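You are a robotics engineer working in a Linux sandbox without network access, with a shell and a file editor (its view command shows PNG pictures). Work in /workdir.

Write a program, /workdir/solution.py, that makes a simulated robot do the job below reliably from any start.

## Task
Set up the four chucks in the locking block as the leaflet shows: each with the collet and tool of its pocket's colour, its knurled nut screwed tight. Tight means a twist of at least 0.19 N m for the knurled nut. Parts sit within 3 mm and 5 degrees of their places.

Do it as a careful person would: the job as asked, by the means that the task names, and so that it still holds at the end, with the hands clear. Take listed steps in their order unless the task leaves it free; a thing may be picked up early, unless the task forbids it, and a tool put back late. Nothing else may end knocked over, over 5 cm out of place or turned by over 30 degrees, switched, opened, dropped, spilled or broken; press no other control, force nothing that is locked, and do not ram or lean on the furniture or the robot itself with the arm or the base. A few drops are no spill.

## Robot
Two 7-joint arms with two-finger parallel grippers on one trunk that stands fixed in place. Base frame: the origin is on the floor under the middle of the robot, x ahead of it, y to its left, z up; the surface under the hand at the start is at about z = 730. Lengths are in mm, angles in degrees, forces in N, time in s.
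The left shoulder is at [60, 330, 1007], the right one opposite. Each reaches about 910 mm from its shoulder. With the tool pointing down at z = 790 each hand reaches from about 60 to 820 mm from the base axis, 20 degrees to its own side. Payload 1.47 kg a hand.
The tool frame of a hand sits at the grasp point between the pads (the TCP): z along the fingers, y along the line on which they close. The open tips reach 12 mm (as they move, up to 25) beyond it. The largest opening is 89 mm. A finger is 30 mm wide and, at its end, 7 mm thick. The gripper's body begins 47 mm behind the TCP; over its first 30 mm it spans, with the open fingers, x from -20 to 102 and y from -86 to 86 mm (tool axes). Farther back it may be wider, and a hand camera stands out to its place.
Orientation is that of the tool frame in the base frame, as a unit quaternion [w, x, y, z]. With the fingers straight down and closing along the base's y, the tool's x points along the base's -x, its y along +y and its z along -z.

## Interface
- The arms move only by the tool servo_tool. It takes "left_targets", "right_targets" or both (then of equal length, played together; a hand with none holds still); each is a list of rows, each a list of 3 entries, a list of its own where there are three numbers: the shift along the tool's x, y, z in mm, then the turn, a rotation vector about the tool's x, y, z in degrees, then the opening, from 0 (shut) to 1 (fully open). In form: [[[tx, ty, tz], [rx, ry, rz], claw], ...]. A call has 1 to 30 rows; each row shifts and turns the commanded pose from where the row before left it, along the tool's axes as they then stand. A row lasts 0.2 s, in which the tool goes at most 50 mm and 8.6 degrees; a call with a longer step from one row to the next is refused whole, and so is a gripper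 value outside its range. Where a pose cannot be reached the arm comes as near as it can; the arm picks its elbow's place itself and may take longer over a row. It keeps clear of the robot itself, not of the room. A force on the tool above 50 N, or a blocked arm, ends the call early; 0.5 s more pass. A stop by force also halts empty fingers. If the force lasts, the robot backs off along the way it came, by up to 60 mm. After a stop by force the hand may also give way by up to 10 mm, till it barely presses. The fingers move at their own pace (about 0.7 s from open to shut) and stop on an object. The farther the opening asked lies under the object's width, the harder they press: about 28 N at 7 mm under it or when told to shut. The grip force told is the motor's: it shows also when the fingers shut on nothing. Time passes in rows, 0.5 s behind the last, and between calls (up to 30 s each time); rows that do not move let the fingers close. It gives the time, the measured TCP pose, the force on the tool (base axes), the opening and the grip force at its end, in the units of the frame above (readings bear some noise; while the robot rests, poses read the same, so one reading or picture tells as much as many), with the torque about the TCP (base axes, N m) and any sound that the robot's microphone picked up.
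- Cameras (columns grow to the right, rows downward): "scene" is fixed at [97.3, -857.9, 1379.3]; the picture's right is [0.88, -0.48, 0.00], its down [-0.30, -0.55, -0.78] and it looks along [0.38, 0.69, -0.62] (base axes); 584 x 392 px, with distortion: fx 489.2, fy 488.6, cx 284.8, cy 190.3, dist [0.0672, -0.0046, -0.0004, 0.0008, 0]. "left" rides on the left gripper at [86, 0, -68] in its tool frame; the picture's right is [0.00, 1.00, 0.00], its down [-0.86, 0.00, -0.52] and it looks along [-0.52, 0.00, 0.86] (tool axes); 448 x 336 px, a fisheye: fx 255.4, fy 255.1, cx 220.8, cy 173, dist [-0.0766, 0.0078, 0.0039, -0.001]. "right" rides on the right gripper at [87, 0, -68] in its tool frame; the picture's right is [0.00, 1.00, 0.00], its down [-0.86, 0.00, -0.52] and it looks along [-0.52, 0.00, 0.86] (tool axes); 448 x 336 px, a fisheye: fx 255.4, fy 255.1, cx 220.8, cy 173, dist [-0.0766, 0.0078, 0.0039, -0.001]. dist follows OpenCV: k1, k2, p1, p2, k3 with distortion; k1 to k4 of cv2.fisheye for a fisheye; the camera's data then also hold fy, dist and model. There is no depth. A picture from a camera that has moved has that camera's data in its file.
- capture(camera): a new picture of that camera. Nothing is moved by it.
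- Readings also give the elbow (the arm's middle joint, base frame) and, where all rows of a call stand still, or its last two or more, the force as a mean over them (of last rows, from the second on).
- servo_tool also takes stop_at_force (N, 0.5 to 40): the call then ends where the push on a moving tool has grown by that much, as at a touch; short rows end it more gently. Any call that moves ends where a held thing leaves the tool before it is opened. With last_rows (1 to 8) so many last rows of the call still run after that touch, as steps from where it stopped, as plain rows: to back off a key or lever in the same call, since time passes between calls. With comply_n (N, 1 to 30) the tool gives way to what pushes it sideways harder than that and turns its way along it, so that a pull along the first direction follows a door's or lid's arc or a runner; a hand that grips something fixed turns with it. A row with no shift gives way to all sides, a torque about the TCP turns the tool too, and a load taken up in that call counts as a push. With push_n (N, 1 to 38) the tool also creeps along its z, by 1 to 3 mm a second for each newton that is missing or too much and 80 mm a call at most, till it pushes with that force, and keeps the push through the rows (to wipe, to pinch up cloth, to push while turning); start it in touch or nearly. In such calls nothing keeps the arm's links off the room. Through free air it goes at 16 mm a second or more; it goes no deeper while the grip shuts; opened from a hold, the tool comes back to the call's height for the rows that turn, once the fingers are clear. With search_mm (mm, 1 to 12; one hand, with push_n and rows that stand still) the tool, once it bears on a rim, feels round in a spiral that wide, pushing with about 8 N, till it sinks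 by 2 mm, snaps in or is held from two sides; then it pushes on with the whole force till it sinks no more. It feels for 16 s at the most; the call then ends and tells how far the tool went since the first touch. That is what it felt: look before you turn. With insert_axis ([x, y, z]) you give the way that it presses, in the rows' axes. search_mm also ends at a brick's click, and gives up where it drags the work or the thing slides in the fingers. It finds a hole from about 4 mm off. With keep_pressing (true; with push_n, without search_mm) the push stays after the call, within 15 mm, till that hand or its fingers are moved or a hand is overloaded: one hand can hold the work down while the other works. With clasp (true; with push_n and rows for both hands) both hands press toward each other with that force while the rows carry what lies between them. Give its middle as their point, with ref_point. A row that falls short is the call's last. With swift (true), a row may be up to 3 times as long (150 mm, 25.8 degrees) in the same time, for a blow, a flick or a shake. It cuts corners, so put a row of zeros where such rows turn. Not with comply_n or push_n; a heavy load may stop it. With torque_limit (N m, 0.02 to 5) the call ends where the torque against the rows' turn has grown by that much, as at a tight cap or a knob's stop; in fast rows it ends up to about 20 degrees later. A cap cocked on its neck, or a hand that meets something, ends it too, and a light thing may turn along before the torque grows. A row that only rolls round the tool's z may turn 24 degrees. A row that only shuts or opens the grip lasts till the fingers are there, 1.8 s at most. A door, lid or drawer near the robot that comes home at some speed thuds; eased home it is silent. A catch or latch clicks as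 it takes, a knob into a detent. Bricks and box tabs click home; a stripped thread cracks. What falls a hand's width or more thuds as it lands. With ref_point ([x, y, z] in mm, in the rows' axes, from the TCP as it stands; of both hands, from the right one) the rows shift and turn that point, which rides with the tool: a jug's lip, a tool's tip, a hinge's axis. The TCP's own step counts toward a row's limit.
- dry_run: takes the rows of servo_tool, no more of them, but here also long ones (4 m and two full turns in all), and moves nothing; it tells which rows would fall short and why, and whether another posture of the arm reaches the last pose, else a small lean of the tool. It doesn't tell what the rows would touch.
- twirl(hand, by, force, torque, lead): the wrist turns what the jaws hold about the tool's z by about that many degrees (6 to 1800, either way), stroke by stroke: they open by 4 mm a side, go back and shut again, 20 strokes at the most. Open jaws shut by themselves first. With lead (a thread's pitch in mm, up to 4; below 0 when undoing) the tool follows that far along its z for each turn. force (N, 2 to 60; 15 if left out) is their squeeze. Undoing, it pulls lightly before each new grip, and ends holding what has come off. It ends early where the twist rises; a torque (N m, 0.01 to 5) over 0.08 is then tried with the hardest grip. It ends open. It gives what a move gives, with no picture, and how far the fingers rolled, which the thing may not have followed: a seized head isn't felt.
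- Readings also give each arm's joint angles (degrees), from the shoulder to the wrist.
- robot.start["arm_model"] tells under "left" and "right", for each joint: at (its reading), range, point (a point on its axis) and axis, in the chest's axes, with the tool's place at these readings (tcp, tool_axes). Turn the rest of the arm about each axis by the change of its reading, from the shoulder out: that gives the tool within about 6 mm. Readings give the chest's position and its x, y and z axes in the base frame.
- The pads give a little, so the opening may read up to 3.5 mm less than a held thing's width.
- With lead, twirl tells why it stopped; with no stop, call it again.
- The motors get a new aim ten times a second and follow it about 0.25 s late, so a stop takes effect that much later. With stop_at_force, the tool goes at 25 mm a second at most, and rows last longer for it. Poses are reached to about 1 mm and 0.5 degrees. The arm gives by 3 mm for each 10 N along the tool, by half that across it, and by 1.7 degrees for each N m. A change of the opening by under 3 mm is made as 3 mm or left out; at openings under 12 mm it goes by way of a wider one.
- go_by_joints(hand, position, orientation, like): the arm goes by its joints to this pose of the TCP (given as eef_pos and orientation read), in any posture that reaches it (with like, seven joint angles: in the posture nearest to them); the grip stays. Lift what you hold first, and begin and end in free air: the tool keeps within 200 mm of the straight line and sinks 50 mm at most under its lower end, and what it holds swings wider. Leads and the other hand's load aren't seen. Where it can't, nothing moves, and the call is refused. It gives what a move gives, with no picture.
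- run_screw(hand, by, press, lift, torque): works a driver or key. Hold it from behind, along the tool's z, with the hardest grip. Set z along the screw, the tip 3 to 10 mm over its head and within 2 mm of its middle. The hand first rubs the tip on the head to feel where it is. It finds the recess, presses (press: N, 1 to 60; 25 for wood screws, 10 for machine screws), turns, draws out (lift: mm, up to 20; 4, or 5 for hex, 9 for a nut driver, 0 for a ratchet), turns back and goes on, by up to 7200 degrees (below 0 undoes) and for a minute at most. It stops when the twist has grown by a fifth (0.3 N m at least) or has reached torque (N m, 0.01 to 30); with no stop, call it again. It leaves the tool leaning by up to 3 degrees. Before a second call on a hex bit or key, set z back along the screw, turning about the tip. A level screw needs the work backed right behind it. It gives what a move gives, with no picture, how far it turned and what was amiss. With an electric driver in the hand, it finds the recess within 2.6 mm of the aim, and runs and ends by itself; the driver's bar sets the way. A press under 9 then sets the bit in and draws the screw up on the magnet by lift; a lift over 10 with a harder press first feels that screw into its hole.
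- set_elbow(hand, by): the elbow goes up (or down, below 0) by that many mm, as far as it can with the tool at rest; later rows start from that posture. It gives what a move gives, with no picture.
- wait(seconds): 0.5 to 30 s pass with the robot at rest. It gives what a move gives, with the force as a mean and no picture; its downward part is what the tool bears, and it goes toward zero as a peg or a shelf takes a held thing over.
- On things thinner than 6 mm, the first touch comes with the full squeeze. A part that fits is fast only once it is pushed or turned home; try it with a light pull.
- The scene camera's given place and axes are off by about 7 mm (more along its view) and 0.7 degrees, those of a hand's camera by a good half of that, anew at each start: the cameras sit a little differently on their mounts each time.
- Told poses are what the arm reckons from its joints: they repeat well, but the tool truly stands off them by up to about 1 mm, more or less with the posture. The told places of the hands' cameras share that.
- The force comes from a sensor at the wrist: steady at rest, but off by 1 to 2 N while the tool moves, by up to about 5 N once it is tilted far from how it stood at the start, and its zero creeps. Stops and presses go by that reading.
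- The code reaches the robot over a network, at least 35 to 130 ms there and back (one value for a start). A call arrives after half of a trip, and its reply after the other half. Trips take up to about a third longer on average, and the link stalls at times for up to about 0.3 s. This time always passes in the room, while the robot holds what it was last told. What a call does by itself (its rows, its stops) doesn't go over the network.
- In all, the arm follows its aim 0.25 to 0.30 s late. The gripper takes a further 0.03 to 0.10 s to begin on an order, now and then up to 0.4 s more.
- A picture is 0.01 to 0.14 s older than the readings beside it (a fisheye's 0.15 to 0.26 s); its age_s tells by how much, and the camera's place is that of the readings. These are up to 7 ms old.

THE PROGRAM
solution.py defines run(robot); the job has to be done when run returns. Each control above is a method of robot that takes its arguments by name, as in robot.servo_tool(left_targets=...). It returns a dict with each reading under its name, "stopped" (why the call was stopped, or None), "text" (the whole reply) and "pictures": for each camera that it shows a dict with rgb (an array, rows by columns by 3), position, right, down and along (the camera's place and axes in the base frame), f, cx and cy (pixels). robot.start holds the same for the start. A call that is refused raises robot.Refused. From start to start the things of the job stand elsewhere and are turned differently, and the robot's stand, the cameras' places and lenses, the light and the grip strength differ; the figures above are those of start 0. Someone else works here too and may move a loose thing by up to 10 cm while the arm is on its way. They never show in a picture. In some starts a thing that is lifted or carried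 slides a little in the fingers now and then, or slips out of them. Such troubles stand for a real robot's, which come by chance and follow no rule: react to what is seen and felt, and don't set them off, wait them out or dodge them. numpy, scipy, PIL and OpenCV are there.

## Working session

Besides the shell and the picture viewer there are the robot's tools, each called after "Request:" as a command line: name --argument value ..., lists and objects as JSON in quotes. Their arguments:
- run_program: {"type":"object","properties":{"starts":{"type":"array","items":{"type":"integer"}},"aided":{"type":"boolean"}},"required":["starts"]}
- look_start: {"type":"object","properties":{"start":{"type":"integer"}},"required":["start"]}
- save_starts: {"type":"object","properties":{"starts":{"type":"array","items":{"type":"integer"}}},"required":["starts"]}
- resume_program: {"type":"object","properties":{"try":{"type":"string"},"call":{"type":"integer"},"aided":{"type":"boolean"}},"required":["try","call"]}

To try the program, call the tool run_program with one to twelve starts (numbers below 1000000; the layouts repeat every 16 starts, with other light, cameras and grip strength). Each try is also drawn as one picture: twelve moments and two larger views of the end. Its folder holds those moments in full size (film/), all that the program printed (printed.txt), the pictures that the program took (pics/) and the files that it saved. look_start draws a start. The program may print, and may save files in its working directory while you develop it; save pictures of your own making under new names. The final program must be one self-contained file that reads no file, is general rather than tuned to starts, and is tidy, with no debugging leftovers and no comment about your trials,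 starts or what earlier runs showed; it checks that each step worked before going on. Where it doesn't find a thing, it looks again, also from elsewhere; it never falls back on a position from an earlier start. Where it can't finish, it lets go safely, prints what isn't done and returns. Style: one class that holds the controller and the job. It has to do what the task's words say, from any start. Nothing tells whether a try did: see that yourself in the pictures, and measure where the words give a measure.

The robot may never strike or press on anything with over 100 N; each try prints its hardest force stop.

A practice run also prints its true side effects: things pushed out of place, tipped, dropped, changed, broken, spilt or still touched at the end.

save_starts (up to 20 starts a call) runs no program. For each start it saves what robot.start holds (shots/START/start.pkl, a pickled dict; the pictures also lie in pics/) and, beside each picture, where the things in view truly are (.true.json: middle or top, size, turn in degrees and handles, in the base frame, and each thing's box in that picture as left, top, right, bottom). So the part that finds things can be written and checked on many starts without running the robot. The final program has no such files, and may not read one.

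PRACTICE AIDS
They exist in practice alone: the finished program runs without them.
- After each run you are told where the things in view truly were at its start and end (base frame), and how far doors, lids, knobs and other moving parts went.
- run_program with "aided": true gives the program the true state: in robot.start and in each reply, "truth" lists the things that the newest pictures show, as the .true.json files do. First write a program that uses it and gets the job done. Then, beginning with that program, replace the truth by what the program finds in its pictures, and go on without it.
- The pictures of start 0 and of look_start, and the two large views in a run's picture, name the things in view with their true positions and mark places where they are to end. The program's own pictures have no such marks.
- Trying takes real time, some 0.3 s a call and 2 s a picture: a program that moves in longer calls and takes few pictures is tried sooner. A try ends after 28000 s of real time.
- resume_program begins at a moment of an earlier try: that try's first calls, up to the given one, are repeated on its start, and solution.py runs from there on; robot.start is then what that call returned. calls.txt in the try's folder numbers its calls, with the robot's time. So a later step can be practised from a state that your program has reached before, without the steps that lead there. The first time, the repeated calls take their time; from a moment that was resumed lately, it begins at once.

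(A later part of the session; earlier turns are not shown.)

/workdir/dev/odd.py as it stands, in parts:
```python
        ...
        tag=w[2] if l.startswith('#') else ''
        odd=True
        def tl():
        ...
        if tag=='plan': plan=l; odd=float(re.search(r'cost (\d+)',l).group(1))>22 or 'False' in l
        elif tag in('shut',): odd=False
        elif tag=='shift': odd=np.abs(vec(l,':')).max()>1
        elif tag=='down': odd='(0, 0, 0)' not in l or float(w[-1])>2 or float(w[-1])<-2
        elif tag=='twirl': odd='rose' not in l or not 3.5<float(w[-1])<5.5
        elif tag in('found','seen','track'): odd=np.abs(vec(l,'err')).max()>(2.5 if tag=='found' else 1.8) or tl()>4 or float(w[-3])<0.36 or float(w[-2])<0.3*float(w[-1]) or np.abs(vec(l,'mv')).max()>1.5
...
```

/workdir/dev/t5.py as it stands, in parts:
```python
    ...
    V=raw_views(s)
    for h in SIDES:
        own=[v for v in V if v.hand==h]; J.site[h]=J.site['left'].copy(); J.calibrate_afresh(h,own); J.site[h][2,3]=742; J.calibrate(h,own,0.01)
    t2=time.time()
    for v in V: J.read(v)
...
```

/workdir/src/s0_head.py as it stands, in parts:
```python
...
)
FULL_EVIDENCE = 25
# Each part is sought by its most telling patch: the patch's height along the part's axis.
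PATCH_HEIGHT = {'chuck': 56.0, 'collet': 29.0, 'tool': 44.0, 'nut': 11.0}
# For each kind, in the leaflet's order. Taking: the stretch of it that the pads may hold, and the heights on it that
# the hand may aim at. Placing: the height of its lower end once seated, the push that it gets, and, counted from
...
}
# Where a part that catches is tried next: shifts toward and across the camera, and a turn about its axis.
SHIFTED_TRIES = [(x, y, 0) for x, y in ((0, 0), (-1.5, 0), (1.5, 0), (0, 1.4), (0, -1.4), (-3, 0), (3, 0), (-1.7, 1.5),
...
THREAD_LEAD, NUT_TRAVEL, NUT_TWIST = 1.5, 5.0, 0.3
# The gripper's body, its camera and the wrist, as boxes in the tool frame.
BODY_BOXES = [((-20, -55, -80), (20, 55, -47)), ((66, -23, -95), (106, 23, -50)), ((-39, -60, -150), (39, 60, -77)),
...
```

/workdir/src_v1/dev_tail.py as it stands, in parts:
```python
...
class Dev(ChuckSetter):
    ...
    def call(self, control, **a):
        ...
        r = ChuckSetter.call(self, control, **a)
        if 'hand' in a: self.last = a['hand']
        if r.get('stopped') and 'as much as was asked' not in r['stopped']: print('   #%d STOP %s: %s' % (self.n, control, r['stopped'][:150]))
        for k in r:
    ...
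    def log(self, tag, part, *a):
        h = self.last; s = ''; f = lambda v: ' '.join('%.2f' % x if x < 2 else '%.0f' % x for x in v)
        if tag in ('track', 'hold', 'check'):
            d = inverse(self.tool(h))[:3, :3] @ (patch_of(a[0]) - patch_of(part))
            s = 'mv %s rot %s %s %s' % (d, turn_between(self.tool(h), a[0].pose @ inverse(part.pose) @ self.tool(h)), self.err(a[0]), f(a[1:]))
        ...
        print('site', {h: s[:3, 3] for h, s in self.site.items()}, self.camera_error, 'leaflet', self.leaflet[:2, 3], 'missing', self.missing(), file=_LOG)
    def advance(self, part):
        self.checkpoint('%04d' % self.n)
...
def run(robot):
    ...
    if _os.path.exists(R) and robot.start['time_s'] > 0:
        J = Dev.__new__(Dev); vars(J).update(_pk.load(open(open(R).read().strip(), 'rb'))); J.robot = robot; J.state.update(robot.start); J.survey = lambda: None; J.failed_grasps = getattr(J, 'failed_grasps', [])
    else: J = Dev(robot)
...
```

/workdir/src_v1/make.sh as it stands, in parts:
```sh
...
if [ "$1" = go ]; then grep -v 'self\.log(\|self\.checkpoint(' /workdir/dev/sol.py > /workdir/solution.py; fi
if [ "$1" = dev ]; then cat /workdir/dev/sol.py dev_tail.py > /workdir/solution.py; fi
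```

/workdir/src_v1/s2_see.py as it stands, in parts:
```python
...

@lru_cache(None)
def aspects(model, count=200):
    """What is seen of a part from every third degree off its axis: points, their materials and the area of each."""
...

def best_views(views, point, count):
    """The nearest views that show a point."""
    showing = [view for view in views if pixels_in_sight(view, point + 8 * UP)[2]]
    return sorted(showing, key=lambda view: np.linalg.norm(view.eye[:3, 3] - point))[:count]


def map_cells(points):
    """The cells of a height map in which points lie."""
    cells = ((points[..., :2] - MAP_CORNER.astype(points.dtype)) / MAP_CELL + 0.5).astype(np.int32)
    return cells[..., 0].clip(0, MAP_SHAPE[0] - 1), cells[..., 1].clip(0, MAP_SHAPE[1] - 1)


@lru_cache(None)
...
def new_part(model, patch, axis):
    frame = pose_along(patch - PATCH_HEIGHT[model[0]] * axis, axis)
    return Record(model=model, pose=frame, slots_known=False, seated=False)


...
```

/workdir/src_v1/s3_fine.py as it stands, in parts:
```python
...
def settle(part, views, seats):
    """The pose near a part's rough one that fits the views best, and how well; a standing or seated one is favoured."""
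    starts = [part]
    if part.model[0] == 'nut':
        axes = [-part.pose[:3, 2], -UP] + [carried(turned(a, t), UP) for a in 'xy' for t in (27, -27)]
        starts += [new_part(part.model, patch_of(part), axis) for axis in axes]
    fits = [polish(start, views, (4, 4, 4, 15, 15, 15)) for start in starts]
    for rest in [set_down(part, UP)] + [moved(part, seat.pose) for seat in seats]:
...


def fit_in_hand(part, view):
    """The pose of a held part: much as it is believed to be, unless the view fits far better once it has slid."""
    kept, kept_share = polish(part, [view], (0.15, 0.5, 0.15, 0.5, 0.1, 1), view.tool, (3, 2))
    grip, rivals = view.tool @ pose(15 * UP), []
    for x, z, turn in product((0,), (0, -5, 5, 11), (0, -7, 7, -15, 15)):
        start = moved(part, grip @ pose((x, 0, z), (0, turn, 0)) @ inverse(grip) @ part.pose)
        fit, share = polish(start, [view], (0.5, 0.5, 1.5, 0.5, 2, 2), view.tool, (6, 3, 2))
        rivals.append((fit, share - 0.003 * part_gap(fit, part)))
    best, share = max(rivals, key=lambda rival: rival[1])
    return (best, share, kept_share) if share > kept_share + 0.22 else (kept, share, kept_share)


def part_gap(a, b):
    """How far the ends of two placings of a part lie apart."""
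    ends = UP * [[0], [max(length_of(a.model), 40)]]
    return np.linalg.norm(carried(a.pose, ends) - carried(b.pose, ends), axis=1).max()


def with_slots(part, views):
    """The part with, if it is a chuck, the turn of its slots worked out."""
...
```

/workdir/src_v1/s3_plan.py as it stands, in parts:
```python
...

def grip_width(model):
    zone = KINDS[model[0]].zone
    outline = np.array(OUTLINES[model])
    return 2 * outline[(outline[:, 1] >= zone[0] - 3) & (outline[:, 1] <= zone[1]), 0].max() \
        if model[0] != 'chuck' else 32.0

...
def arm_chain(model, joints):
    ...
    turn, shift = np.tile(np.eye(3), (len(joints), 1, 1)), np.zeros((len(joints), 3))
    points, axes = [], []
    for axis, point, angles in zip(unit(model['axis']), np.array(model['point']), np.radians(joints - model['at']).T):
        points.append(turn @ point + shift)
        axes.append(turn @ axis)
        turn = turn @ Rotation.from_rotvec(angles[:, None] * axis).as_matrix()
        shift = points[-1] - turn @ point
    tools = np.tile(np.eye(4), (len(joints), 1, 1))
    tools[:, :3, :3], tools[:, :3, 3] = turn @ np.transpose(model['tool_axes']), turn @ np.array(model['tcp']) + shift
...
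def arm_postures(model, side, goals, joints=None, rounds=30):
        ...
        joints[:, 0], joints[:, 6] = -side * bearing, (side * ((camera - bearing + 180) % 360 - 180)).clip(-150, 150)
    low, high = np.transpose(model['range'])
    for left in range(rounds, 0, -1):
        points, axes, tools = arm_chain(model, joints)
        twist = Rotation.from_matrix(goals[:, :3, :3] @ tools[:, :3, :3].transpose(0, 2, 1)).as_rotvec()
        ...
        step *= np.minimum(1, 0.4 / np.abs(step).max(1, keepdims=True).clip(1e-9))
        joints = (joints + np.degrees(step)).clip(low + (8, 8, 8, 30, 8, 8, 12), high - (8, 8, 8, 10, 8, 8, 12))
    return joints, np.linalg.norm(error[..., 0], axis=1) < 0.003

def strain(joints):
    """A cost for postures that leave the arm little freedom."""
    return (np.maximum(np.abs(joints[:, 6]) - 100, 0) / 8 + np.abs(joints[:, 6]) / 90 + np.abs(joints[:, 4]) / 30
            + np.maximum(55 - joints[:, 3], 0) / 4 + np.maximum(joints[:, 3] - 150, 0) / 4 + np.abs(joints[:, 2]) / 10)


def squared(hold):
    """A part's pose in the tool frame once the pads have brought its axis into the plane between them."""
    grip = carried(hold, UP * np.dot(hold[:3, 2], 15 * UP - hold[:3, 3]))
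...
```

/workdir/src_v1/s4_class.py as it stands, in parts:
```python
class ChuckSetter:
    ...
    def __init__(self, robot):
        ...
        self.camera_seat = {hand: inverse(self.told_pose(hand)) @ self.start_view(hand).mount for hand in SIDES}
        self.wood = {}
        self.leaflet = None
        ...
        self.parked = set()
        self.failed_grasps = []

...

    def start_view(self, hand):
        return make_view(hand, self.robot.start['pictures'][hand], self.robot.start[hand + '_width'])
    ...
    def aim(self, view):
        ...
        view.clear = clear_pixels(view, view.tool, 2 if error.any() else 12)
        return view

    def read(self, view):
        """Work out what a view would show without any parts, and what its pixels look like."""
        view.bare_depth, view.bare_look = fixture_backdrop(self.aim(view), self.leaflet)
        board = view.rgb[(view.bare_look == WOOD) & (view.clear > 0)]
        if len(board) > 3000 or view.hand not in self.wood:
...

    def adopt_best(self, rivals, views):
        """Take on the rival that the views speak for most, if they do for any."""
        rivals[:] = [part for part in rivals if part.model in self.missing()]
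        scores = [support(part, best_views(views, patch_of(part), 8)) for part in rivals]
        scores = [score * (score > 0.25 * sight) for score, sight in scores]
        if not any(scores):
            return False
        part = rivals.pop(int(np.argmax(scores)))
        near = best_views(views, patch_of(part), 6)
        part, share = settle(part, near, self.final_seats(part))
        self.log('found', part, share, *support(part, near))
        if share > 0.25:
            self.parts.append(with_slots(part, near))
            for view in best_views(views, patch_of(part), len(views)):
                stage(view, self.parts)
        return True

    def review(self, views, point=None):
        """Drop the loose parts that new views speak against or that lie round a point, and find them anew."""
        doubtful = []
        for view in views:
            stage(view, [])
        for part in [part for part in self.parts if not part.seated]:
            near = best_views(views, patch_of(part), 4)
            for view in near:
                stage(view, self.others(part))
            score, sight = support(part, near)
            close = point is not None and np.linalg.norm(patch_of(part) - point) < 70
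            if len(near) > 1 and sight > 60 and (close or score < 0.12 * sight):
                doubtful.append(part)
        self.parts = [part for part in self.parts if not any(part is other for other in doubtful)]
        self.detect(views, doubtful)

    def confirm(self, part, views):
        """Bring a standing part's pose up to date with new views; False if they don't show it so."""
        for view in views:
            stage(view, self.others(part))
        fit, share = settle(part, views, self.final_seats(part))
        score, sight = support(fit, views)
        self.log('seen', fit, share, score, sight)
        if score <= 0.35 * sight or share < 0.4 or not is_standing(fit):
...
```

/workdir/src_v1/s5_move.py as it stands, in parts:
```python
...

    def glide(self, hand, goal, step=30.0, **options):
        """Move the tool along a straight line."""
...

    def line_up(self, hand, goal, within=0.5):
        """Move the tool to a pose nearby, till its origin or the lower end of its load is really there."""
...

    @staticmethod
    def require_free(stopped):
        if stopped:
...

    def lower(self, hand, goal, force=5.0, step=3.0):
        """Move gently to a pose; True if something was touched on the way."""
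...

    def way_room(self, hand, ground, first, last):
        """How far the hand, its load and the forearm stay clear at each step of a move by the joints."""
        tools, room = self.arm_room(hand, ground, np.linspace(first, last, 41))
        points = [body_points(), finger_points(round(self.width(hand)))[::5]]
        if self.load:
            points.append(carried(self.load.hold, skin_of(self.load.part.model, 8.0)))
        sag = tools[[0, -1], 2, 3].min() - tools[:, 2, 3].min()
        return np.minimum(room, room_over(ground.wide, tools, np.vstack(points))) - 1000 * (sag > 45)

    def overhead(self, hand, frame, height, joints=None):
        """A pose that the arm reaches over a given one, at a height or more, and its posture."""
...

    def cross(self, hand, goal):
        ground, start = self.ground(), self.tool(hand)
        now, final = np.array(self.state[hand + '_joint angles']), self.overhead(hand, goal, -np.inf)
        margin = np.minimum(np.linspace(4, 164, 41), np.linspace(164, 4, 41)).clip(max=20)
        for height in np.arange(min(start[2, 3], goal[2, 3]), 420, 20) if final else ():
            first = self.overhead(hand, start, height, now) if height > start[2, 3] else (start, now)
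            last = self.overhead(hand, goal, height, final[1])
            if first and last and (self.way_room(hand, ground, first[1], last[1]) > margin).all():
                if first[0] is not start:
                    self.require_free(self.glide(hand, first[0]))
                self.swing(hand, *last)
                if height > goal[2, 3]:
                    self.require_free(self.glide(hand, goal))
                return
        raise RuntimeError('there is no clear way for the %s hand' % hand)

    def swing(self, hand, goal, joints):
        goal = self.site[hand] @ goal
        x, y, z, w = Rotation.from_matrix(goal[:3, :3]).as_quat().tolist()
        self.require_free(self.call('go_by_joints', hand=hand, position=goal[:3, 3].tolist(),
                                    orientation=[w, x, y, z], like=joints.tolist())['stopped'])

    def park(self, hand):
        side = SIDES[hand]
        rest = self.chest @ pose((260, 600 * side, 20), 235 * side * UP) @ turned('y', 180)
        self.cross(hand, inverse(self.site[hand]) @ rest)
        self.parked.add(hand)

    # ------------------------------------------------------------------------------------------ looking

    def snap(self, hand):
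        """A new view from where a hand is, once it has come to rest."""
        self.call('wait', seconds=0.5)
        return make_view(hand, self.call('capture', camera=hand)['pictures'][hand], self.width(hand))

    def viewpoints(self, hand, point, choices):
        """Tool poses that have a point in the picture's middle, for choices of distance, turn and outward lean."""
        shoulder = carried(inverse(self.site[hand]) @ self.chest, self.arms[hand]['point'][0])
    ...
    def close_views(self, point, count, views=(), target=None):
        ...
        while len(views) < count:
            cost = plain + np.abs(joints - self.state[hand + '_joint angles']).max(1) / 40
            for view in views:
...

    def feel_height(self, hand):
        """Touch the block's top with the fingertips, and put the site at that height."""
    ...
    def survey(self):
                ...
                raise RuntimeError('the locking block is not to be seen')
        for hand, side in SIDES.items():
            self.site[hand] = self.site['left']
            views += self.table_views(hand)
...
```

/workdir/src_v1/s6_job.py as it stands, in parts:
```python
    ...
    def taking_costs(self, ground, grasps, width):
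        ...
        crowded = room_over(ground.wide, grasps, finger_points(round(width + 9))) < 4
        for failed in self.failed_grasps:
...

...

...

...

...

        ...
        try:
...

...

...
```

```bash
cd /workdir/src; cat > /workdir/dev/ed.py <<'E'
import os
os.chdir('/workdir/src')
def sub(f,a,b):
    s=open(f).read(); assert s.count(a)==1,(f,a[:60],s.count(a)); open(f,'w').write(s.replace(a,b))
def between(f,a,b,new):
    s=open(f).read(); assert s.count(a)==1,(f,a[:60],s.count(a)); i=s.index(a); j=s.index(b,i+1) if b else len(s); open(f,'w').write(s[:i]+new+s[j:])
E
cd /workdir/dev; python - <<'E'
from ed import *
between('s2_see.py','def best_views','def map_cells','''def best_views(views, point, count):
    """The nearest views in which neither the fingers nor a fixture hide a point."""
    showing = []
    for view in views:
        row, column, _ = pixels_in_sight(view, point + 8 * UP)
        distance = np.linalg.norm(view.eye[:3, 3] - point - 8 * UP)
        if view.clear[row, column] and view.bare_depth[row, column] > distance - 3:
            showing.append((distance, view))
    return [view for _, view in sorted(showing, key=lambda pair: pair[0])[:count]]


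''')
sub('s2_see.py','slots_known=False, seated=False)','slots_known=False, seated=False, sure=False)')
between('s3_fine.py',"    starts = [part]\n","    fits = [polish(start",'''    axes = []
    if part.model[0] == 'nut':
        axes = [-part.pose[:3, 2], -UP] + [carried(turned(a, t), UP) for a in 'xy' for t in (27, -27)]
    elif part.model[0] == 'chuck':
        axes = [-part.pose[:3, 2]]
    starts = [part] + [new_part(part.model, patch_of(part), axis) for axis in axes]
''')
between('s3_fine.py','def fit_in_hand','def part_gap','''def fit_in_hand(part, view):
    """The pose of a held part: much as it is believed to be, unless the view fits far better once it has slid."""
    kept, kept_share = polish(part, [view], (0.15, 0.5, 0.15, 0.5, 0.1, 1), view.tool, (3, 2))
    grip, rivals = pose(carried(part.pose, KINDS[part.model[0]].pivot * UP)), []
    grip[:3, :3] = view.tool[:3, :3]
    slides = [(along, turn, 1) for along in (0, -5, 5, -11) for turn in (0, -7, 7, -15, 15)]
    slides += [(0, turn, 3) for turn in range(-96, 97, 6) if kept_share < 0.4]
    for along, turn, play in slides:
        start = moved(part, grip @ turned('y', turn) @ inverse(grip) @ part.pose @ pose(along * UP))
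        fit, share = polish(start, [view], (0.5 * play, 0.5, 1.5 * play, 0.5, 2 * play, 2), view.tool, (6, 3, 2))
        rivals.append((fit, share - 0.003 * min(part_gap(fit, part), 20)))
    best, share = max(rivals, key=lambda rival: rival[1])
    return (best, share, kept_share) if share > kept_share + 0.2 else (kept, share, kept_share)


''')
between('s0_head.py','# For each kind, in the leaflet','# Where a part that catches','''# For each kind, in the leaflet's order. Taking: the stretch of it that the pads may hold, the heights on it that the
# hand may aim at, and the one about which it may pivot in the pads. Placing: the height of its lower end once seated,
# the push that it gets, and, counted from the seat, where a try begins, where it is home, where it can no longer fall
# out, and where it may be let go.
KINDS = {
    'chuck': Record(width=32.0, zone=(66, 92), aims=(80, 85), pivot=82,
                    seat=6.0, push=10.0, mouth=9.0, home=2.5, caught=9.0, drop=0.0),
    'collet': Record(width=25.0, zone=(24, 30), aims=(28.5, 32), pivot=27,
                     seat=76.0, push=4.0, mouth=16.0, home=13.0, caught=13.0, drop=12.0),
    'tool': Record(width=None, zone=(46, 70), aims=(62,), pivot=66,
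                   seat=76.0, push=4.0, mouth=36.5, home=22.0, caught=22.0, drop=8.0),
    'nut': Record(width=42.0, zone=(3, 17), aims=(14, 11), pivot=12,
                  seat=93.0, push=5.0, mouth=8.0, home=2.5, caught=2.5, drop=2.0),
}
''')
between('s3_plan.py','def grip_width','@lru_cache(None)\ndef grips','''def grip_width(model):
    return KINDS[model[0]].width or 2.0 * OUTLINES[model][1][0]


''')
sub('s3_plan.py',"    low, high = np.transpose(model['range'])\n","""    low, high = np.transpose(model['range'])
    low, high = np.minimum(low + (8, 8, 8, 30, 8, 8, 12), joints), np.maximum(high - (8, 8, 8, 5, 8, 8, 12), joints)
""")
sub('s3_plan.py',".clip(low + (8, 8, 8, 30, 8, 8, 12), high - (8, 8, 8, 10, 8, 8, 12))",".clip(low, high)")
between('s3_plan.py','def strain','def squared','''def strain(joints):
    """A cost for postures that leave the arm little freedom or take it across the trunk."""
    swing, _, twist, elbow, wrist, _, roll = joints.T
    return (np.maximum(np.abs(roll) - 100, 0) / 8 + np.abs(roll) / 90 + np.abs(wrist) / 30 + np.abs(twist) / 10
            + np.maximum(55 - elbow, 0) / 4 + np.maximum(elbow - 150, 0) / 4 + np.maximum(swing - 55, 0) / 2)


''')
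# class
sub('s4_class.py',"self.wood = {}","self.woods = {hand: [] for hand in SIDES}")
sub('s4_class.py',"self.failed_grasps = []","self.failures = []\n        self.jolted = False")
between('s4_class.py',"        board = view.rgb[","        return view\n\n    def find_block",'''        board, woods = view.rgb[(view.bare_look == WOOD) & (view.clear > 0)], self.woods[view.hand]
        if len(board) > 3000:
            woods.append(np.median(board, 0))
        wood = np.median(woods, 0) if woods else np.array([150.0, 132.0, 102.0])
        if len(board) > 3000:
            wood = wood * np.clip(woods[-1].sum() / wood.sum(), 0.88, 1.2)
        view.like, view.sprites = likeness(view, wood), {}
        stage(view, [])
''')
between('s4_class.py',"    def adopt_best","",'''    def adopt_best(self, rivals, views):
        """Take on the rival that the views speak for most, if they do for any."""
        rivals[:] = [part for part in rivals if part.model in self.missing()]
        scores = [support(part, best_views(views, patch_of(part), 8)) for part in rivals]
        scores = [score * (score > 0.25 * sight) for score, sight in scores]
        if not any(scores):
            return False
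        part = rivals.pop(int(np.argmax(scores)))
        near = best_views(views, patch_of(part), 6)
        part, share = settle(part, near, self.final_seats(part))
        score, sight = support(part, near)
        self.log('found', part, share, score, sight)
        part.sure = share > PRESENT_SHARE
        if (part.sure or score > 0.5 * sight) and not any(coincide(part, other) for other in self.parts):
            self.parts.append(with_slots(part, near))
            for view in views:
                stage(view, self.parts)
        return True

    def review(self, views, point=None):
        """Drop the loose parts that new views speak against or that lie round a point, and find them anew."""
        doubtful = []
        for part in [part for part in self.parts if not part.seated]:
            near = best_views(views, patch_of(part), 4)
            for view in near:
                stage(view, self.others(part))
            score, sight = support(part, near)
            if point is not None and np.linalg.norm(patch_of(part) - point) < 70:
                doubtful.append(part)
            elif len(near) > 1 and sight > 60 and score < 0.12 * sight:
                if polish(part, near, (1, 1, 1, 1, 1, 1), reaches=(3, 2))[1] < PRESENT_SHARE:
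                    doubtful.append(part)
        self.parts = [part for part in self.parts if not any(part is other for other in doubtful)]
        self.detect(views, doubtful)

    def confirm(self, part, views):
        """Bring a standing part's pose up to date with new views; False if they don't show it so."""
        for view in views:
            stage(view, self.others(part))
        fit, share = settle(part, views, self.final_seats(part))
        score, sight = support(fit, views)
        self.log('seen', fit, share, score, sight)
        if score <= 0.15 * sight or share < 0.45 or not is_standing(fit):
            return False
        vars(part).update(vars(with_slots(fit, views)), sure=True)
        return True
''')
sub('s0_head.py',"FULL_EVIDENCE = 25\n","FULL_EVIDENCE = 25\n# A part counts as being there when more than this share of its contour has an edge on it.\nPRESENT_SHARE = 0.28\n")
sub('s3_fine.py',"def with_slots",'''def coincide(a, b):
    """Whether two parts would fill the same room."""
    return a.model[1] == b.model[1] and np.linalg.norm(patch_of(a) - patch_of(b)) < (20 if a.model[1] is None else 6)


def with_slots''')
E
cd /workdir/src; ./make.sh; cd ../dev; export OMP_NUM_THREADS=1; (python t5.py 0 1 2 3 4 5 6 7 > o0.txt 2>&1 &); python t5.py 8 9 10 11 12 13 14 15 > o1.txt 2>&1; sleep 20; cat o0.txt o1.txt
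```

```text
0 True [487.9 -69.7 742. ] [488.9 -69.3 742. ] [172.  48.] [ 0.6  3.5  8.8 23.5]
1 True [538.3 -71.1 742. ] [539.7 -69.7 742. ] [154.  48.] [ 0.3  3.8  9.1 32.5]
2 True [487.4 -19.6 742. ] [488.3 -19.9 742. ] [184.  60.] [ 0.4  3.8  8.9 31. ]
   ('nut', None) [ -67. -317.   11.] [-2.7  0.1  0.4] tilt 0 0.0
   ('tool', 1) [  43. -355.   47.] [-2.6 -0.1  0.2] tilt 0 0.0
3 True [ 589.  -120.2  742. ] [ 589.  -119.8  742. ] [178.   0.] [ 0.4  3.9 10.3 29.6]
   ('chuck', None) [ 21. 182.  44.] [-7.   3.5 -9.9] tilt 28 51.0
4 True [488.7  29.5 742. ] [489.5  29.5 742. ] [190. -36.] [ 0.4  3.9  9.2 29.3]
5 True [639.9  79.5 742. ] [638.7  80.1 742. ] [196.  48.] [ 0.4  3.4  8.8 28.4]
6 True [ 539.  -120.9  742. ] [ 539.8 -120.   742. ] [208.  36.] [ 0.3  3.8  9.3 24.3]
7 True [639.6  31.2 742. ] [638.9  31.  742. ] [190. -24.] [ 0.2  2.3  7.2 29.1]
   ('chuck', None) [107.   3.  46.] [ 2.5  1.5 -0.2] tilt 0 6.0
8 True [488.8 -20.3 742. ] [488.5 -21.  742. ] [184. -36.] [ 0.5  3.2  8.8 29. ]
9 True [640.2 -70.6 742. ] [639.5 -69.7 742. ] [196.  48.] [ 0.3  3.6  8.6 35.4]
10 True [ 540.5 -120.8  742. ] [ 538.8 -120.   742. ] [196.  12.] [ 0.3  3.5  8.7 25.1]
    MISSED ('tool', 0) [  39. -304.   46.] tilt 0
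    EXTRA ('tool', 0) [ -4. 397.  11.] 0
11 True [489.2  79.2 742. ] [489.8  79.6 742. ] [172.  60.] [ 0.4  3.5  9.5 29.3]
   ('chuck', None) [-40. 412.  34.] [13.1 -8.1 -4.3] tilt 0 30.0
    MISSED ('chuck', None) [-11. 421.  12.] tilt 93
    EXTRA ('chuck', None) [-22. 377.   8.] 0
12 True [540.4 -70.8 742. ] [539.2 -69.5 742. ] [184. -84.] [ 0.4  3.9  9.9 29.1]
13 True [589.1 -70.  742. ] [588.6 -69.9 742. ] [184.  60.] [ 0.3  3.   8.6 30.6]
14 True [489.6  29.2 742. ] [488.8  30.3 742. ] [178.  36.] [ 0.4  3.6  9.7 24.4]
   ('chuck', None) [ 30. 183.  45.] [ 0.5  1.2 -2.6] tilt 24 25.0
15 True [ 638.7 -120.7  742. ] [ 639.5 -120.   742. ] [178.   0.] [ 0.2  2.3  7.5 29.1]
```

```bash
cd /workdir/dev; python - <<'E'
from ed import *
between('s5_move.py','    def glide','    def line_up','''    def follow(self, hand, frames, **options):
        """Move the tool through poses that lie a row's step apart at the most."""
        steps = zip([self.tool(hand), *frames], frames)
        return self.servo(hand, [(carried(inverse(a), b[:3, 3]), turn_between(a, b)) for a, b in steps], **options)

    def glide(self, hand, goal, step=30.0, **options):
        """Move the tool along a straight line."""
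        start = self.tool(hand)
        shift, turn = carried(inverse(start), goal[:3, 3]), turn_between(start, goal)
        count = int(max(np.linalg.norm(shift) / step, np.linalg.norm(turn) / 6)) + 1
        return self.follow(hand, [start @ pose(shift * k / count, turn * k / count) for k in range(1, count + 1)],
                           **options)

''')
between('s5_move.py','    @staticmethod\n    def require_free','    def lower','''    def require_free(self, stopped):
        if stopped:
            self.jolted |= 'force' in stopped
            raise RuntimeError('a move ended early: ' + stopped)

''')
between('s5_move.py','    def way_room','    def overhead','''    def way_room(self, hand, ground, first, last):
        """How far the hand, its load and the forearm stay clear at each step of a move by the joints."""
        tools, room = self.arm_room(hand, ground, np.linspace(first, last, 41))
        points = [body_points(), finger_points(round(self.width(hand)))[::5]]
        if self.load:
            points.append(carried(self.load.hold, skin_of(self.load.part.model, 8.0)))
        return np.minimum(room, room_over(ground.wide, tools, np.vstack(points)))

''')
between('s5_move.py','    def cross','    def swing','''    def cross(self, hand, goal):
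        ground, start, now = self.ground(), self.tool(hand), self.joints(hand)
        final = self.overhead(hand, goal, -np.inf)
        margin = np.minimum(np.linspace(3, 163, 41), np.linspace(163, 3, 41)).clip(max=20)
        for height in np.arange(min(start[2, 3], goal[2, 3]), 460, 20) if final else ():
            first = self.overhead(hand, start, height, now) or self.overhead(hand, start, height)
            last = self.overhead(hand, goal, height, final[1])
            if not first or not last or (self.way_room(hand, ground, first[1], last[1]) < margin).any():
                continue
            # An arm whose elbow has drifted gets its posture back first, for which the hand needs more room.
            drifted = np.abs(first[1] - now)[[2, 4, 6]].max() > 50
            if drifted and self.way_room(hand, ground, first[1], first[1])[0] < 70:
                continue
            self.log('cross', None, hand, height, drifted, now, first[1])
            if height > start[2, 3] + 1:
                self.require_free(self.glide(hand, first[0]))
            if drifted:
                self.swing(hand, *first)
            self.sweep(hand, ground, first[1], *last)
            if height > goal[2, 3] + 1:
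                self.require_free(self.glide(hand, goal))
            return
        self.log('noway', None, hand, start, goal, now, final)
        raise RuntimeError('there is no clear way for the %s hand' % hand)

    def sweep(self, hand, ground, first, goal, last):
        """Move the tool to a pose along the way that it takes between two postures."""
        tools = self.arm_room(hand, ground, np.linspace(first, last, 41))[0]
        count = 1 + int(max(max(np.linalg.norm(b[:3, 3] - a[:3, 3]), 5.5 * np.linalg.norm(turn_between(a, b)))
                            for a, b in zip(tools, tools[1:])))
        tools = self.arm_room(hand, ground, np.linspace(first, last, count + 1))[0]
        self.require_free(self.follow(hand, [*tools[1:-1], goal]))
        self.log('swept', None, hand, (self.tool(hand) - goal)[:3, 3], self.joints(hand) - last, last)
        if np.linalg.norm((self.tool(hand) - goal)[:3, 3]) > 6 or turn_angles(goal[None], self.tool(hand)) > 4:
            raise RuntimeError('the %s arm falls short of its goal' % hand)

''')
sub('s5_move.py',"    def swing(self, hand, goal, joints):\n","    def swing(self, hand, goal, joints):\n        \"\"\"Bring an arm into a posture by its joints.\"\"\"\n")
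sub('s5_move.py',"self.state[hand + '_joint angles']).max(1)","self.joints(hand)).max(1)")
sub('s4_class.py',"    def start_view","    def joints(self, hand):\n        return np.array(self.state[hand + '_joint angles'])\n\n    def start_view")
between('s5_move.py','    def feel_height','        spot = ','''    def site_views(self, hand):
        """Views of a hand's half of the table and, from all sides, of the block."""
        views = self.table_views(hand)
        for turn, lean in ((0, 5), (80, 15), (150, 10), (-80, 15), (-150, 10)):
            views += self.view_of(hand, (0, 75 * SIDES[hand], BLOCK_TOP), 230, turn, lean)
        return views

    def feel_height(self, hand):
        """Touch the block's top with the fingertips, and put the site at that height."""
''')
between('s5_move.py',"        for hand, side in SIDES.items():\n            self.site[hand] = self.site['left']","            own = ",'''        for hand in SIDES:
            self.site[hand] = self.site['left']
            views += self.site_views(hand)
''')
# job
sub('s6_job.py','''        for failed in self.failed_grasps:
            cost += 12 * (np.linalg.norm((grasps - failed)[:, :3, 3], axis=1) < 20) * (turn_angles(grasps, failed) < 25)
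''','')
sub('s6_job.py','''    def plan(self, part''','''    def misgivings(self, hand, grasps):
        """For many grasps: a cost for being like one that has failed."""
        cost = np.zeros(len(grasps))
        for failed in self.failures:
            near = np.linalg.norm((grasps - failed.grasp)[:, :3, 3], axis=1) < 30
            cost += near * (12 * (turn_angles(grasps, failed.grasp) < 35) + 4 * (hand == failed.hand))
        return cost

    def plan(self, part''')
sub('s6_job.py',"grasps) + 3 * (hand in self.parked)\n","grasps) + self.misgivings(hand, grasps)\n                cost += 3 * (hand in self.parked)\n")
sub('s6_job.py',"        if sight > 60 and (score < 0.12 * sight or share < 0.2):","        if share < PRESENT_SHARE:")
sub('s6_job.py','''        rise = 12 - room_over(self.ground().wide, part.pose[None], skin_of(part.model, 4.0))[0]
''','''        rise = 12 - room_over(self.ground().wide, part.pose[None], skin_of(part.model, 4.0))[0]
        # A part that is taken from the side may swing down as it rises.
        rise += KINDS[part.model[0]].pivot * (1 - abs(part.pose[2, 2]))
''')
sub('s6_job.py',"                part.pose = place.seat.pose if place.seat.final else place.goal\n","                part.pose = place.goal\n")
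sub('s6_job.py',"share > 0.3 and score > 0.15 * sight","share > PRESENT_SHARE")
between('s6_job.py',"        # The palm has to stay","    # ------------------------------------------------------------------------------------------ the job",'''        goals = pose((*POCKETS[pocket], TWIRL_HEIGHTS[0])) @ turns_about_z() @ turned('y', 180)
        costs = {hand: self.reach_costs(hand, ground, goals) + self.misgivings(hand, goals) + 5 * (hand in self.parked)
                 + turn_angles(goals, self.tool(hand)) / 60 for hand in SIDES}
        hand = min(costs, key=lambda hand: costs[hand].min())
        goal = goals[costs[hand].argmin()]
        self.failures.append(Record(hand=hand, grasp=goal))
        self.travel(hand, raised(goal, 80))
        self.set_fingers(hand, grip_width(nut.model) + 16)
        shift = pose(self.seat_shift(Record(final=True, pocket=pocket), self.read(self.snap(hand))))
        goal = shift @ goal
        self.line_up(hand, raised(goal, 80), 0.8)
        if self.lower(hand, goal, 5.0, 5.0):
            raise RuntimeError('the fingers met something over the nut')
        for height in TWIRL_HEIGHTS:
            self.line_up(hand, raised(goal, height - goal[2, 3]))
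            reply = self.call('twirl', hand=hand, by=360 * (height - TWIRL_FLOOR) / THREAD_LEAD, force=20,
                              torque=NUT_TWIST, lead=THREAD_LEAD)
            self.log('twirl', nut, reply['stopped'], reply.get('fingers rolled'), self.tool(hand)[2, 3])
            self.opening[hand] = self.width(hand)
            if reply['stopped']:
                break
        nut.pose = shift @ pose((*POCKETS[pocket], KINDS['nut'].seat - NUT_TRAVEL))
        self.withdraw(hand)
        self.tight[pocket] = self.sits_right(nut, hand) and 'rose to the torque' in str(reply['stopped'])

''')
sub('s0_head.py',"# The gripper's body","# The tool's height as each spell of turning begins, and the lowest at which the palm stays over the tools' tips.\nTWIRL_HEIGHTS, TWIRL_FLOOR = (130, 127, 127, 127, 127, 127), 125\n# The gripper's body")
between('s6_job.py',"        self.review(self.close_views(point, 4, views, part), point)","    def advance",'''        for count in (4, 6):
            views = self.close_views(point, count, views, part)
            self.review(views, point)
            near = [other for other in self.parts if other.model == part.model and other.sure and not other.seated
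                    and np.linalg.norm(patch_of(other) - point) < 25]
            if near or part.model in self.missing():
                break
        return near[0] if near else None

''')
between('s6_job.py',"        try:\n            self.take(move)","    def put_aside",'''        self.failures.append(move)
        self.take(move)
        seat = self.put(self.final_seats(move.part) if move.seat.final else [move.seat])
        self.withdraw(move.hand)
        if not seat.final or self.sits_right(move.part, move.hand):
            self.failures.pop()
            if seat.final:
                self.stack_up(move.part, seat)

''')
between('s6_job.py',"        if self.load and self.holds_load():\n            self.put_aside()","    def attempt",'''        lost = self.load
        if lost and self.holds_load():
            self.put_aside()
        self.load = None
        for hand in SIDES:
            self.withdraw(hand)
        if lost:
            self.parts = self.others(lost.part)
        if self.jolted and self.leaflet is not None:
            for hand in SIDES:
                self.calibrate(hand, self.site_views(hand), 0.01)
            self.jolted = False
        if lost:
            self.search(point)

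''')
sub('s6_job.py',"            self.put_aside()\n        self.load = None\n","            self.put_aside()\n        self.load, point = None, lost and self.tool(lost.hand)[:3, 3]\n")
sub('dev_tail.py',"        if tag in ('track', 'hold', 'check'):\n            d =","""        if part is None:
            print('#%d t%.0f %s' % (self.n, self.state['time_s'], tag), *[x.round(1 if tag != 'noway' else 3).tolist() if isinstance(x, np.ndarray) else x for x in a], file=_LOG); return
        if tag in ('track', 'hold', 'check'):
            d =""")
sub('dev_tail.py',"; J.failed_grasps = getattr(J, 'failed_grasps', [])","")
sub('dev_tail.py',"        if 'hand' in a: self.last = a['hand']\n","        for h in SIDES:\n            if a.get('hand') == h or h + '_targets' in a: self.last = h\n")
s=open('/workdir/dev/odd.py').read()
s=s.replace("        elif tag in('shut',): odd=False\n","        elif tag in('shut',): odd=False\n        elif tag=='cross': odd='True' in l\n        elif tag=='swept': V=[np.array(x.split(','),float) for x in re.findall(r'\\[([^\\]]*)\\]',l)]; odd=np.abs(V[0]).max()>2.5 or np.abs(V[1][[1,3,4,5,6]]).max()>30\n")
s=s.replace("odd='rose' not in l or not 3.5<float(w[-1])<5.5","odd=True")
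open('/workdir/dev/odd.py','w').write(s)
E
cd /workdir/src; ./make.sh dev; python -m pyflakes /workdir/dev/sol.py 2>/dev/null | head; cat /workdir/runs/017_start2/log.txt | grep -i "trouble\|STOP" | cut -c1-200 | head -20
```

```text
Trouble: the chuck is no longer where it was
   #240 STOP go_by_joints: stopped (right hand): the force on the tool passed its limit at 50 N (the readings are from after the stop); the commanded pose is now the measured on
Trouble: a move ended early: stopped (right hand): the force on the tool passed its limit at 50 N (the readings are from after the stop); the commanded pose is now the measured one
Trouble: the red collet is no longer where it was
Trouble: it found no way there; nothing moved
Trouble: it found no way there; nothing moved
Trouble: it found no way there; nothing moved
Trouble: it found no way there; nothing moved
Trouble: it found no way there; nothing moved
   #936 STOP twirl: the twist at the wrist rose to the torque asked for
   #960 STOP twirl: the twist at the wrist rose to the torque asked for
   #973 STOP twirl: the twist at the wrist rose to the torque asked for
   #982 STOP twirl: the twist at the wrist rose to the torque asked for
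   #994 STOP twirl: the twist at the wrist rose to the torque asked for
   #1009 STOP twirl: the twist at the wrist rose to the torque asked for
   #1019 STOP twirl: the twist at the wrist rose to the torque asked for
   #1029 STOP twirl: the twist at the wrist rose to the torque asked for
```

Request:
run_program --starts '[1,2,3,11]' --aided true

```text
start 1: the program ran to its end; ended at 1792 s after 970 calls; force stops 0; side effects: none; picture: runs/018_start1/film.png
truly, at the start (base frame, mm): collet chuck middle [380.0, 328.0, 788.0], turned 146.0 degrees; red collet middle [400.0, -43.0, 759.0], turned -76.0 degrees; twist drill middle [579.0, -375.0, 788.0], turned -90.0 degrees; collet chuck middle [338.0, 50.0, 776.0], turned -127.0 degrees; yellow collet middle [420.0, 34.0, 759.0], turned -99.0 degrees; reamer middle [579.0, -425.0, 789.0], turned -90.0 degrees; collet chuck middle [609.0, 376.0, 753.0], turned 179.0 degrees; green collet middle [617.0, 49.0, 759.0], turned -88.0 degrees; edge finder middle [579.0, -325.0, 781.0], turned -90.0 degrees; collet chuck middle [450.0, -125.0, 788.0], turned 31.0 degrees; blue collet middle [635.0, 129.0, 759.0], turned -36.0 degrees; spot drill middle [579.0, -275.0, 783.0], turned -90.0 degrees; knurled nut middle [531.0, -296.0, 753.0], turned -103.0 degrees; knurled nut middle [677.0, -355.0, 750.0], turned -106.0 degrees; knurled nut middle [383.0, -427.0, 753.0], turned -117.0 degrees; knurled nut middle [535.0, -409.0, 753.0], turned -158.0 degrees
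truly, at the end (base frame, mm): collet chuck middle [539.0, -108.0, 794.0], turned 91.0 degrees; red collet middle [539.0, 43.0, 835.0], turned -74.0 degrees; twist drill middle [539.0, 43.0, 864.0], turned -63.0 degrees; collet chuck middle [539.0, 42.0, 794.0], turned -91.0 degrees; yellow collet middle [539.0, -33.0, 835.0], turned -106.0 degrees; reamer middle [539.0, -33.0, 865.0], turned -63.0 degrees; collet chuck middle [539.0, -33.0, 794.0], turned 89.0 degrees; edge finder middle [539.0, -107.0, 857.0], turned -75.0 degrees; collet chuck middle [539.0, -183.0, 794.0], turned -90.0 degrees; spot drill middle [539.0, -182.0, 859.0], turned -92.0 degrees; knurled nut middle [539.0, -33.0, 841.0], turned -93.0 degrees; knurled nut middle [539.0, 42.0, 841.0], turned -65.0 degrees; knurled nut middle [539.0, -108.0, 841.0], turned -85.0 degrees; knurled nut middle [539.0, -183.0, 841.0], turned -146.0 degrees
Trouble: the nut is no longer where it was
   #920 STOP twirl: the twist at the wrist rose to the torque asked for
   #936 STOP twirl: the twist at the wrist rose to the torque asked for
   #954 STOP twirl: the twist at the wrist rose to the torque asked for
   #966 STOP twirl: the twist at the wrist rose to the torque asked for
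All four chucks are set up and their nuts are tight.
real 1261 s

start 2: the program ran to its end; ended at 1315 s after 680 calls; force stops 0; side effects: none; picture: runs/018_start2/film.png
truly, at the start (base frame, mm): collet chuck middle [373.0, 394.0, 776.0], turned 22.0 degrees; red collet middle [287.0, 385.0, 747.0], turned -128.0 degrees; twist drill middle [529.0, -325.0, 788.0], turned -90.0 degrees; collet chuck middle [423.0, 430.0, 751.0], turned 45.0 degrees; yellow collet middle [286.0, 260.0, 747.0], turned -25.0 degrees; reamer middle [529.0, -375.0, 789.0], turned -90.0 degrees; collet chuck middle [581.0, 122.0, 788.0], turned 179.0 degrees; green collet middle [329.0, 12.0, 759.0], turned -137.0 degrees; edge finder middle [529.0, -275.0, 781.0], turned -90.0 degrees; collet chuck middle [608.0, 351.0, 788.0], turned 123.0 degrees; blue collet middle [315.0, 174.0, 759.0], turned -73.0 degrees; spot drill middle [529.0, -225.0, 783.0], turned -90.0 degrees; knurled nut middle [419.0, -336.0, 753.0], turned 12.0 degrees; knurled nut middle [288.0, -65.0, 749.0], turned 127.0 degrees; knurled nut middle [401.0, -68.0, 753.0], turned 15.0 degrees; knurled nut middle [584.0, -261.0, 753.0], turned -174.0 degrees
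truly, at the end (base frame, mm): collet chuck middle [489.0, -133.0, 794.0], turned -91.0 degrees; red collet middle [489.0, 93.0, 835.0], turned -170.0 degrees; twist drill middle [489.0, 93.0, 864.0], turned -45.0 degrees; collet chuck middle [489.0, 17.0, 794.0], turned -91.0 degrees; yellow collet middle [488.0, 18.0, 835.0], turned -25.0 degrees; reamer middle [488.0, 18.0, 865.0], turned -60.0 degrees; collet chuck middle [489.0, -58.0, 794.0], turned 92.0 degrees; green collet middle [489.0, -58.0, 835.0], turned -137.0 degrees; edge finder middle [489.0, -58.0, 857.0], turned -75.0 degrees; collet chuck middle [489.0, 92.0, 794.0], turned 92.0 degrees; blue collet middle [490.0, -133.0, 835.0], turned -70.0 degrees; spot drill middle [490.0, -133.0, 859.0], turned -94.0 degrees; knurled nut middle [489.0, -133.0, 841.0], turned 24.0 degrees; knurled nut middle [489.0, 17.0, 841.0], turned 0.0 degrees; knurled nut middle [489.0, -58.0, 841.0], turned -90.0 degrees; knurled nut middle [489.0, 92.0, 841.0], turned -144.0 degrees
   #636 STOP twirl: the twist at the wrist rose to the torque asked for
   #650 STOP twirl: the twist at the wrist rose to the torque asked for
   #663 STOP twirl: the twist at the wrist rose to the torque asked for
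   #676 STOP twirl: the twist at the wrist rose to the torque asked for
All four chucks are set up and their nuts are tight.
real 966 s

start 3: the program ran to its end; ended at 1727 s after 940 calls; force stops 0; side effects: none; picture: runs/018_start3/film.png
truly, at the start (base frame, mm): collet chuck middle [675.0, -43.0, 788.0], turned -162.0 degrees; red collet middle [458.0, -132.0, 759.0], turned -99.0 degrees; twist drill middle [629.0, -425.0, 788.0], turned -90.0 degrees; collet chuck middle [428.0, 271.0, 788.0], turned 154.0 degrees; yellow collet middle [419.0, -21.0, 759.0], turned -90.0 degrees; reamer middle [629.0, -475.0, 789.0], turned -90.0 degrees; collet chuck middle [539.0, 125.0, 791.0], turned -90.0 degrees; green collet middle [686.0, 118.0, 759.0], turned 15.0 degrees; edge finder middle [629.0, -375.0, 781.0], turned -90.0 degrees; collet chuck middle [610.0, 62.0, 786.0], turned 180.0 degrees; blue collet middle [715.0, 20.0, 759.0], turned 84.0 degrees; spot drill middle [629.0, -325.0, 783.0], turned -90.0 degrees; knurled nut middle [684.0, -165.0, 753.0], turned -53.0 degrees; knurled nut middle [387.0, -140.0, 749.0], turned 80.0 degrees; knurled nut middle [442.0, -508.0, 753.0], turned 61.0 degrees; knurled nut middle [440.0, -227.0, 753.0], turned 113.0 degrees
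truly, at the end (base frame, mm): collet chuck middle [589.0, -233.0, 794.0], turned 91.0 degrees; twist drill middle [590.0, -8.0, 864.0], turned -61.0 degrees; collet chuck middle [589.0, -83.0, 794.0], turned 89.0 degrees; yellow collet middle [589.0, -82.0, 835.0], turned -88.0 degrees; reamer middle [589.0, -82.0, 865.0], turned -65.0 degrees; collet chuck middle [589.0, -8.0, 794.0], turned -89.0 degrees; green collet middle [590.0, -158.0, 835.0], turned -21.0 degrees; edge finder middle [590.0, -158.0, 857.0], turned -78.0 degrees; collet chuck middle [589.0, -158.0, 794.0], turned -91.0 degrees; blue collet middle [588.0, -233.0, 835.0], turned 70.0 degrees; spot drill middle [588.0, -233.0, 859.0], turned -91.0 degrees; knurled nut middle [589.0, -233.0, 841.0], turned -56.0 degrees; knurled nut middle [589.0, -8.0, 841.0], turned -70.0 degrees; knurled nut middle [589.0, -83.0, 841.0], turned 78.0 degrees; knurled nut middle [589.0, -158.0, 841.0], turned 111.0 degrees
Trouble: it found no way there; nothing moved
Trouble: it found no way there; nothing moved
Trouble: the nut is no longer where it was
Trouble: the hand cannot place the nut as it holds it
   #884 STOP twirl: the twist at the wrist rose to the torque asked for
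   #902 STOP twirl: the twist at the wrist rose to the torque asked for
   #921 STOP twirl: the twist at the wrist rose to the torque asked for
   #936 STOP twirl: the twist at the wrist rose to the torque asked for
All four chucks are set up and their nuts are tight.
real 1244 s

start 11: the program ran to its end; ended at 9 s after 2 calls; force stops 0; side effects: none; picture: runs/018_start11/film.png
truly, at the start (base frame, mm): collet chuck middle [439.0, 410.0, 791.0], turned -90.0 degrees; red collet middle [306.0, 93.0, 759.0], turned -174.0 degrees; twist drill middle [529.0, -225.0, 788.0], turned -90.0 degrees; collet chuck middle [478.0, 500.0, 754.0], turned -169.0 degrees; yellow collet middle [279.0, 210.0, 741.0], turned 73.0 degrees; reamer middle [529.0, -275.0, 789.0], turned -90.0 degrees; collet chuck middle [449.0, 491.0, 776.0], turned -76.0 degrees; green collet middle [381.0, 189.0, 759.0], turned 55.0 degrees; edge finder middle [529.0, -175.0, 781.0], turned -90.0 degrees; collet chuck middle [608.0, 361.0, 788.0], turned 67.0 degrees; blue collet middle [379.0, 72.0, 759.0], turned -109.0 degrees; spot drill middle [529.0, -125.0, 783.0], turned -90.0 degrees; knurled nut middle [602.0, -116.0, 753.0], turned 174.0 degrees; knurled nut middle [459.0, -182.0, 753.0], turned -48.0 degrees; knurled nut middle [352.0, -138.0, 753.0], turned -21.0 degrees; knurled nut middle [287.0, -287.0, 748.0], turned -167.0 degrees
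truly, at the end (base frame, mm): collet chuck middle [439.0, 410.0, 791.0], turned -90.0 degrees; red collet middle [306.0, 93.0, 759.0], turned -174.0 degrees; twist drill middle [529.0, -225.0, 788.0], turned -90.0 degrees; collet chuck middle [478.0, 500.0, 754.0], turned -169.0 degrees; yellow collet middle [279.0, 210.0, 741.0], turned 73.0 degrees; reamer middle [529.0, -275.0, 789.0], turned -90.0 degrees; collet chuck middle [449.0, 491.0, 776.0], turned -76.0 degrees; green collet middle [381.0, 189.0, 759.0], turned 55.0 degrees; edge finder middle [529.0, -175.0, 781.0], turned -90.0 degrees; collet chuck middle [608.0, 361.0, 788.0], turned 67.0 degrees; blue collet middle [379.0, 72.0, 759.0], turned -109.0 degrees; spot drill middle [529.0, -125.0, 783.0], turned -90.0 degrees; knurled nut middle [602.0, -116.0, 753.0], turned 174.0 degrees; knurled nut middle [459.0, -182.0, 753.0], turned -48.0 degrees; knurled nut middle [352.0, -138.0, 753.0], turned -21.0 degrees; knurled nut middle [287.0, -287.0, 748.0], turned -167.0 degrees
Trouble: there is no clear way for the left hand
Trouble: there is no clear way for the left hand
Not done: the red pocket lacks its chuck, collet, tool, nut.
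Not done: the yellow pocket lacks its chuck, collet, tool, nut.
Not done: the green pocket lacks its chuck, collet, tool, nut.
Not done: the blue pocket lacks its chuck, collet, tool, nut.
real 6 s
```

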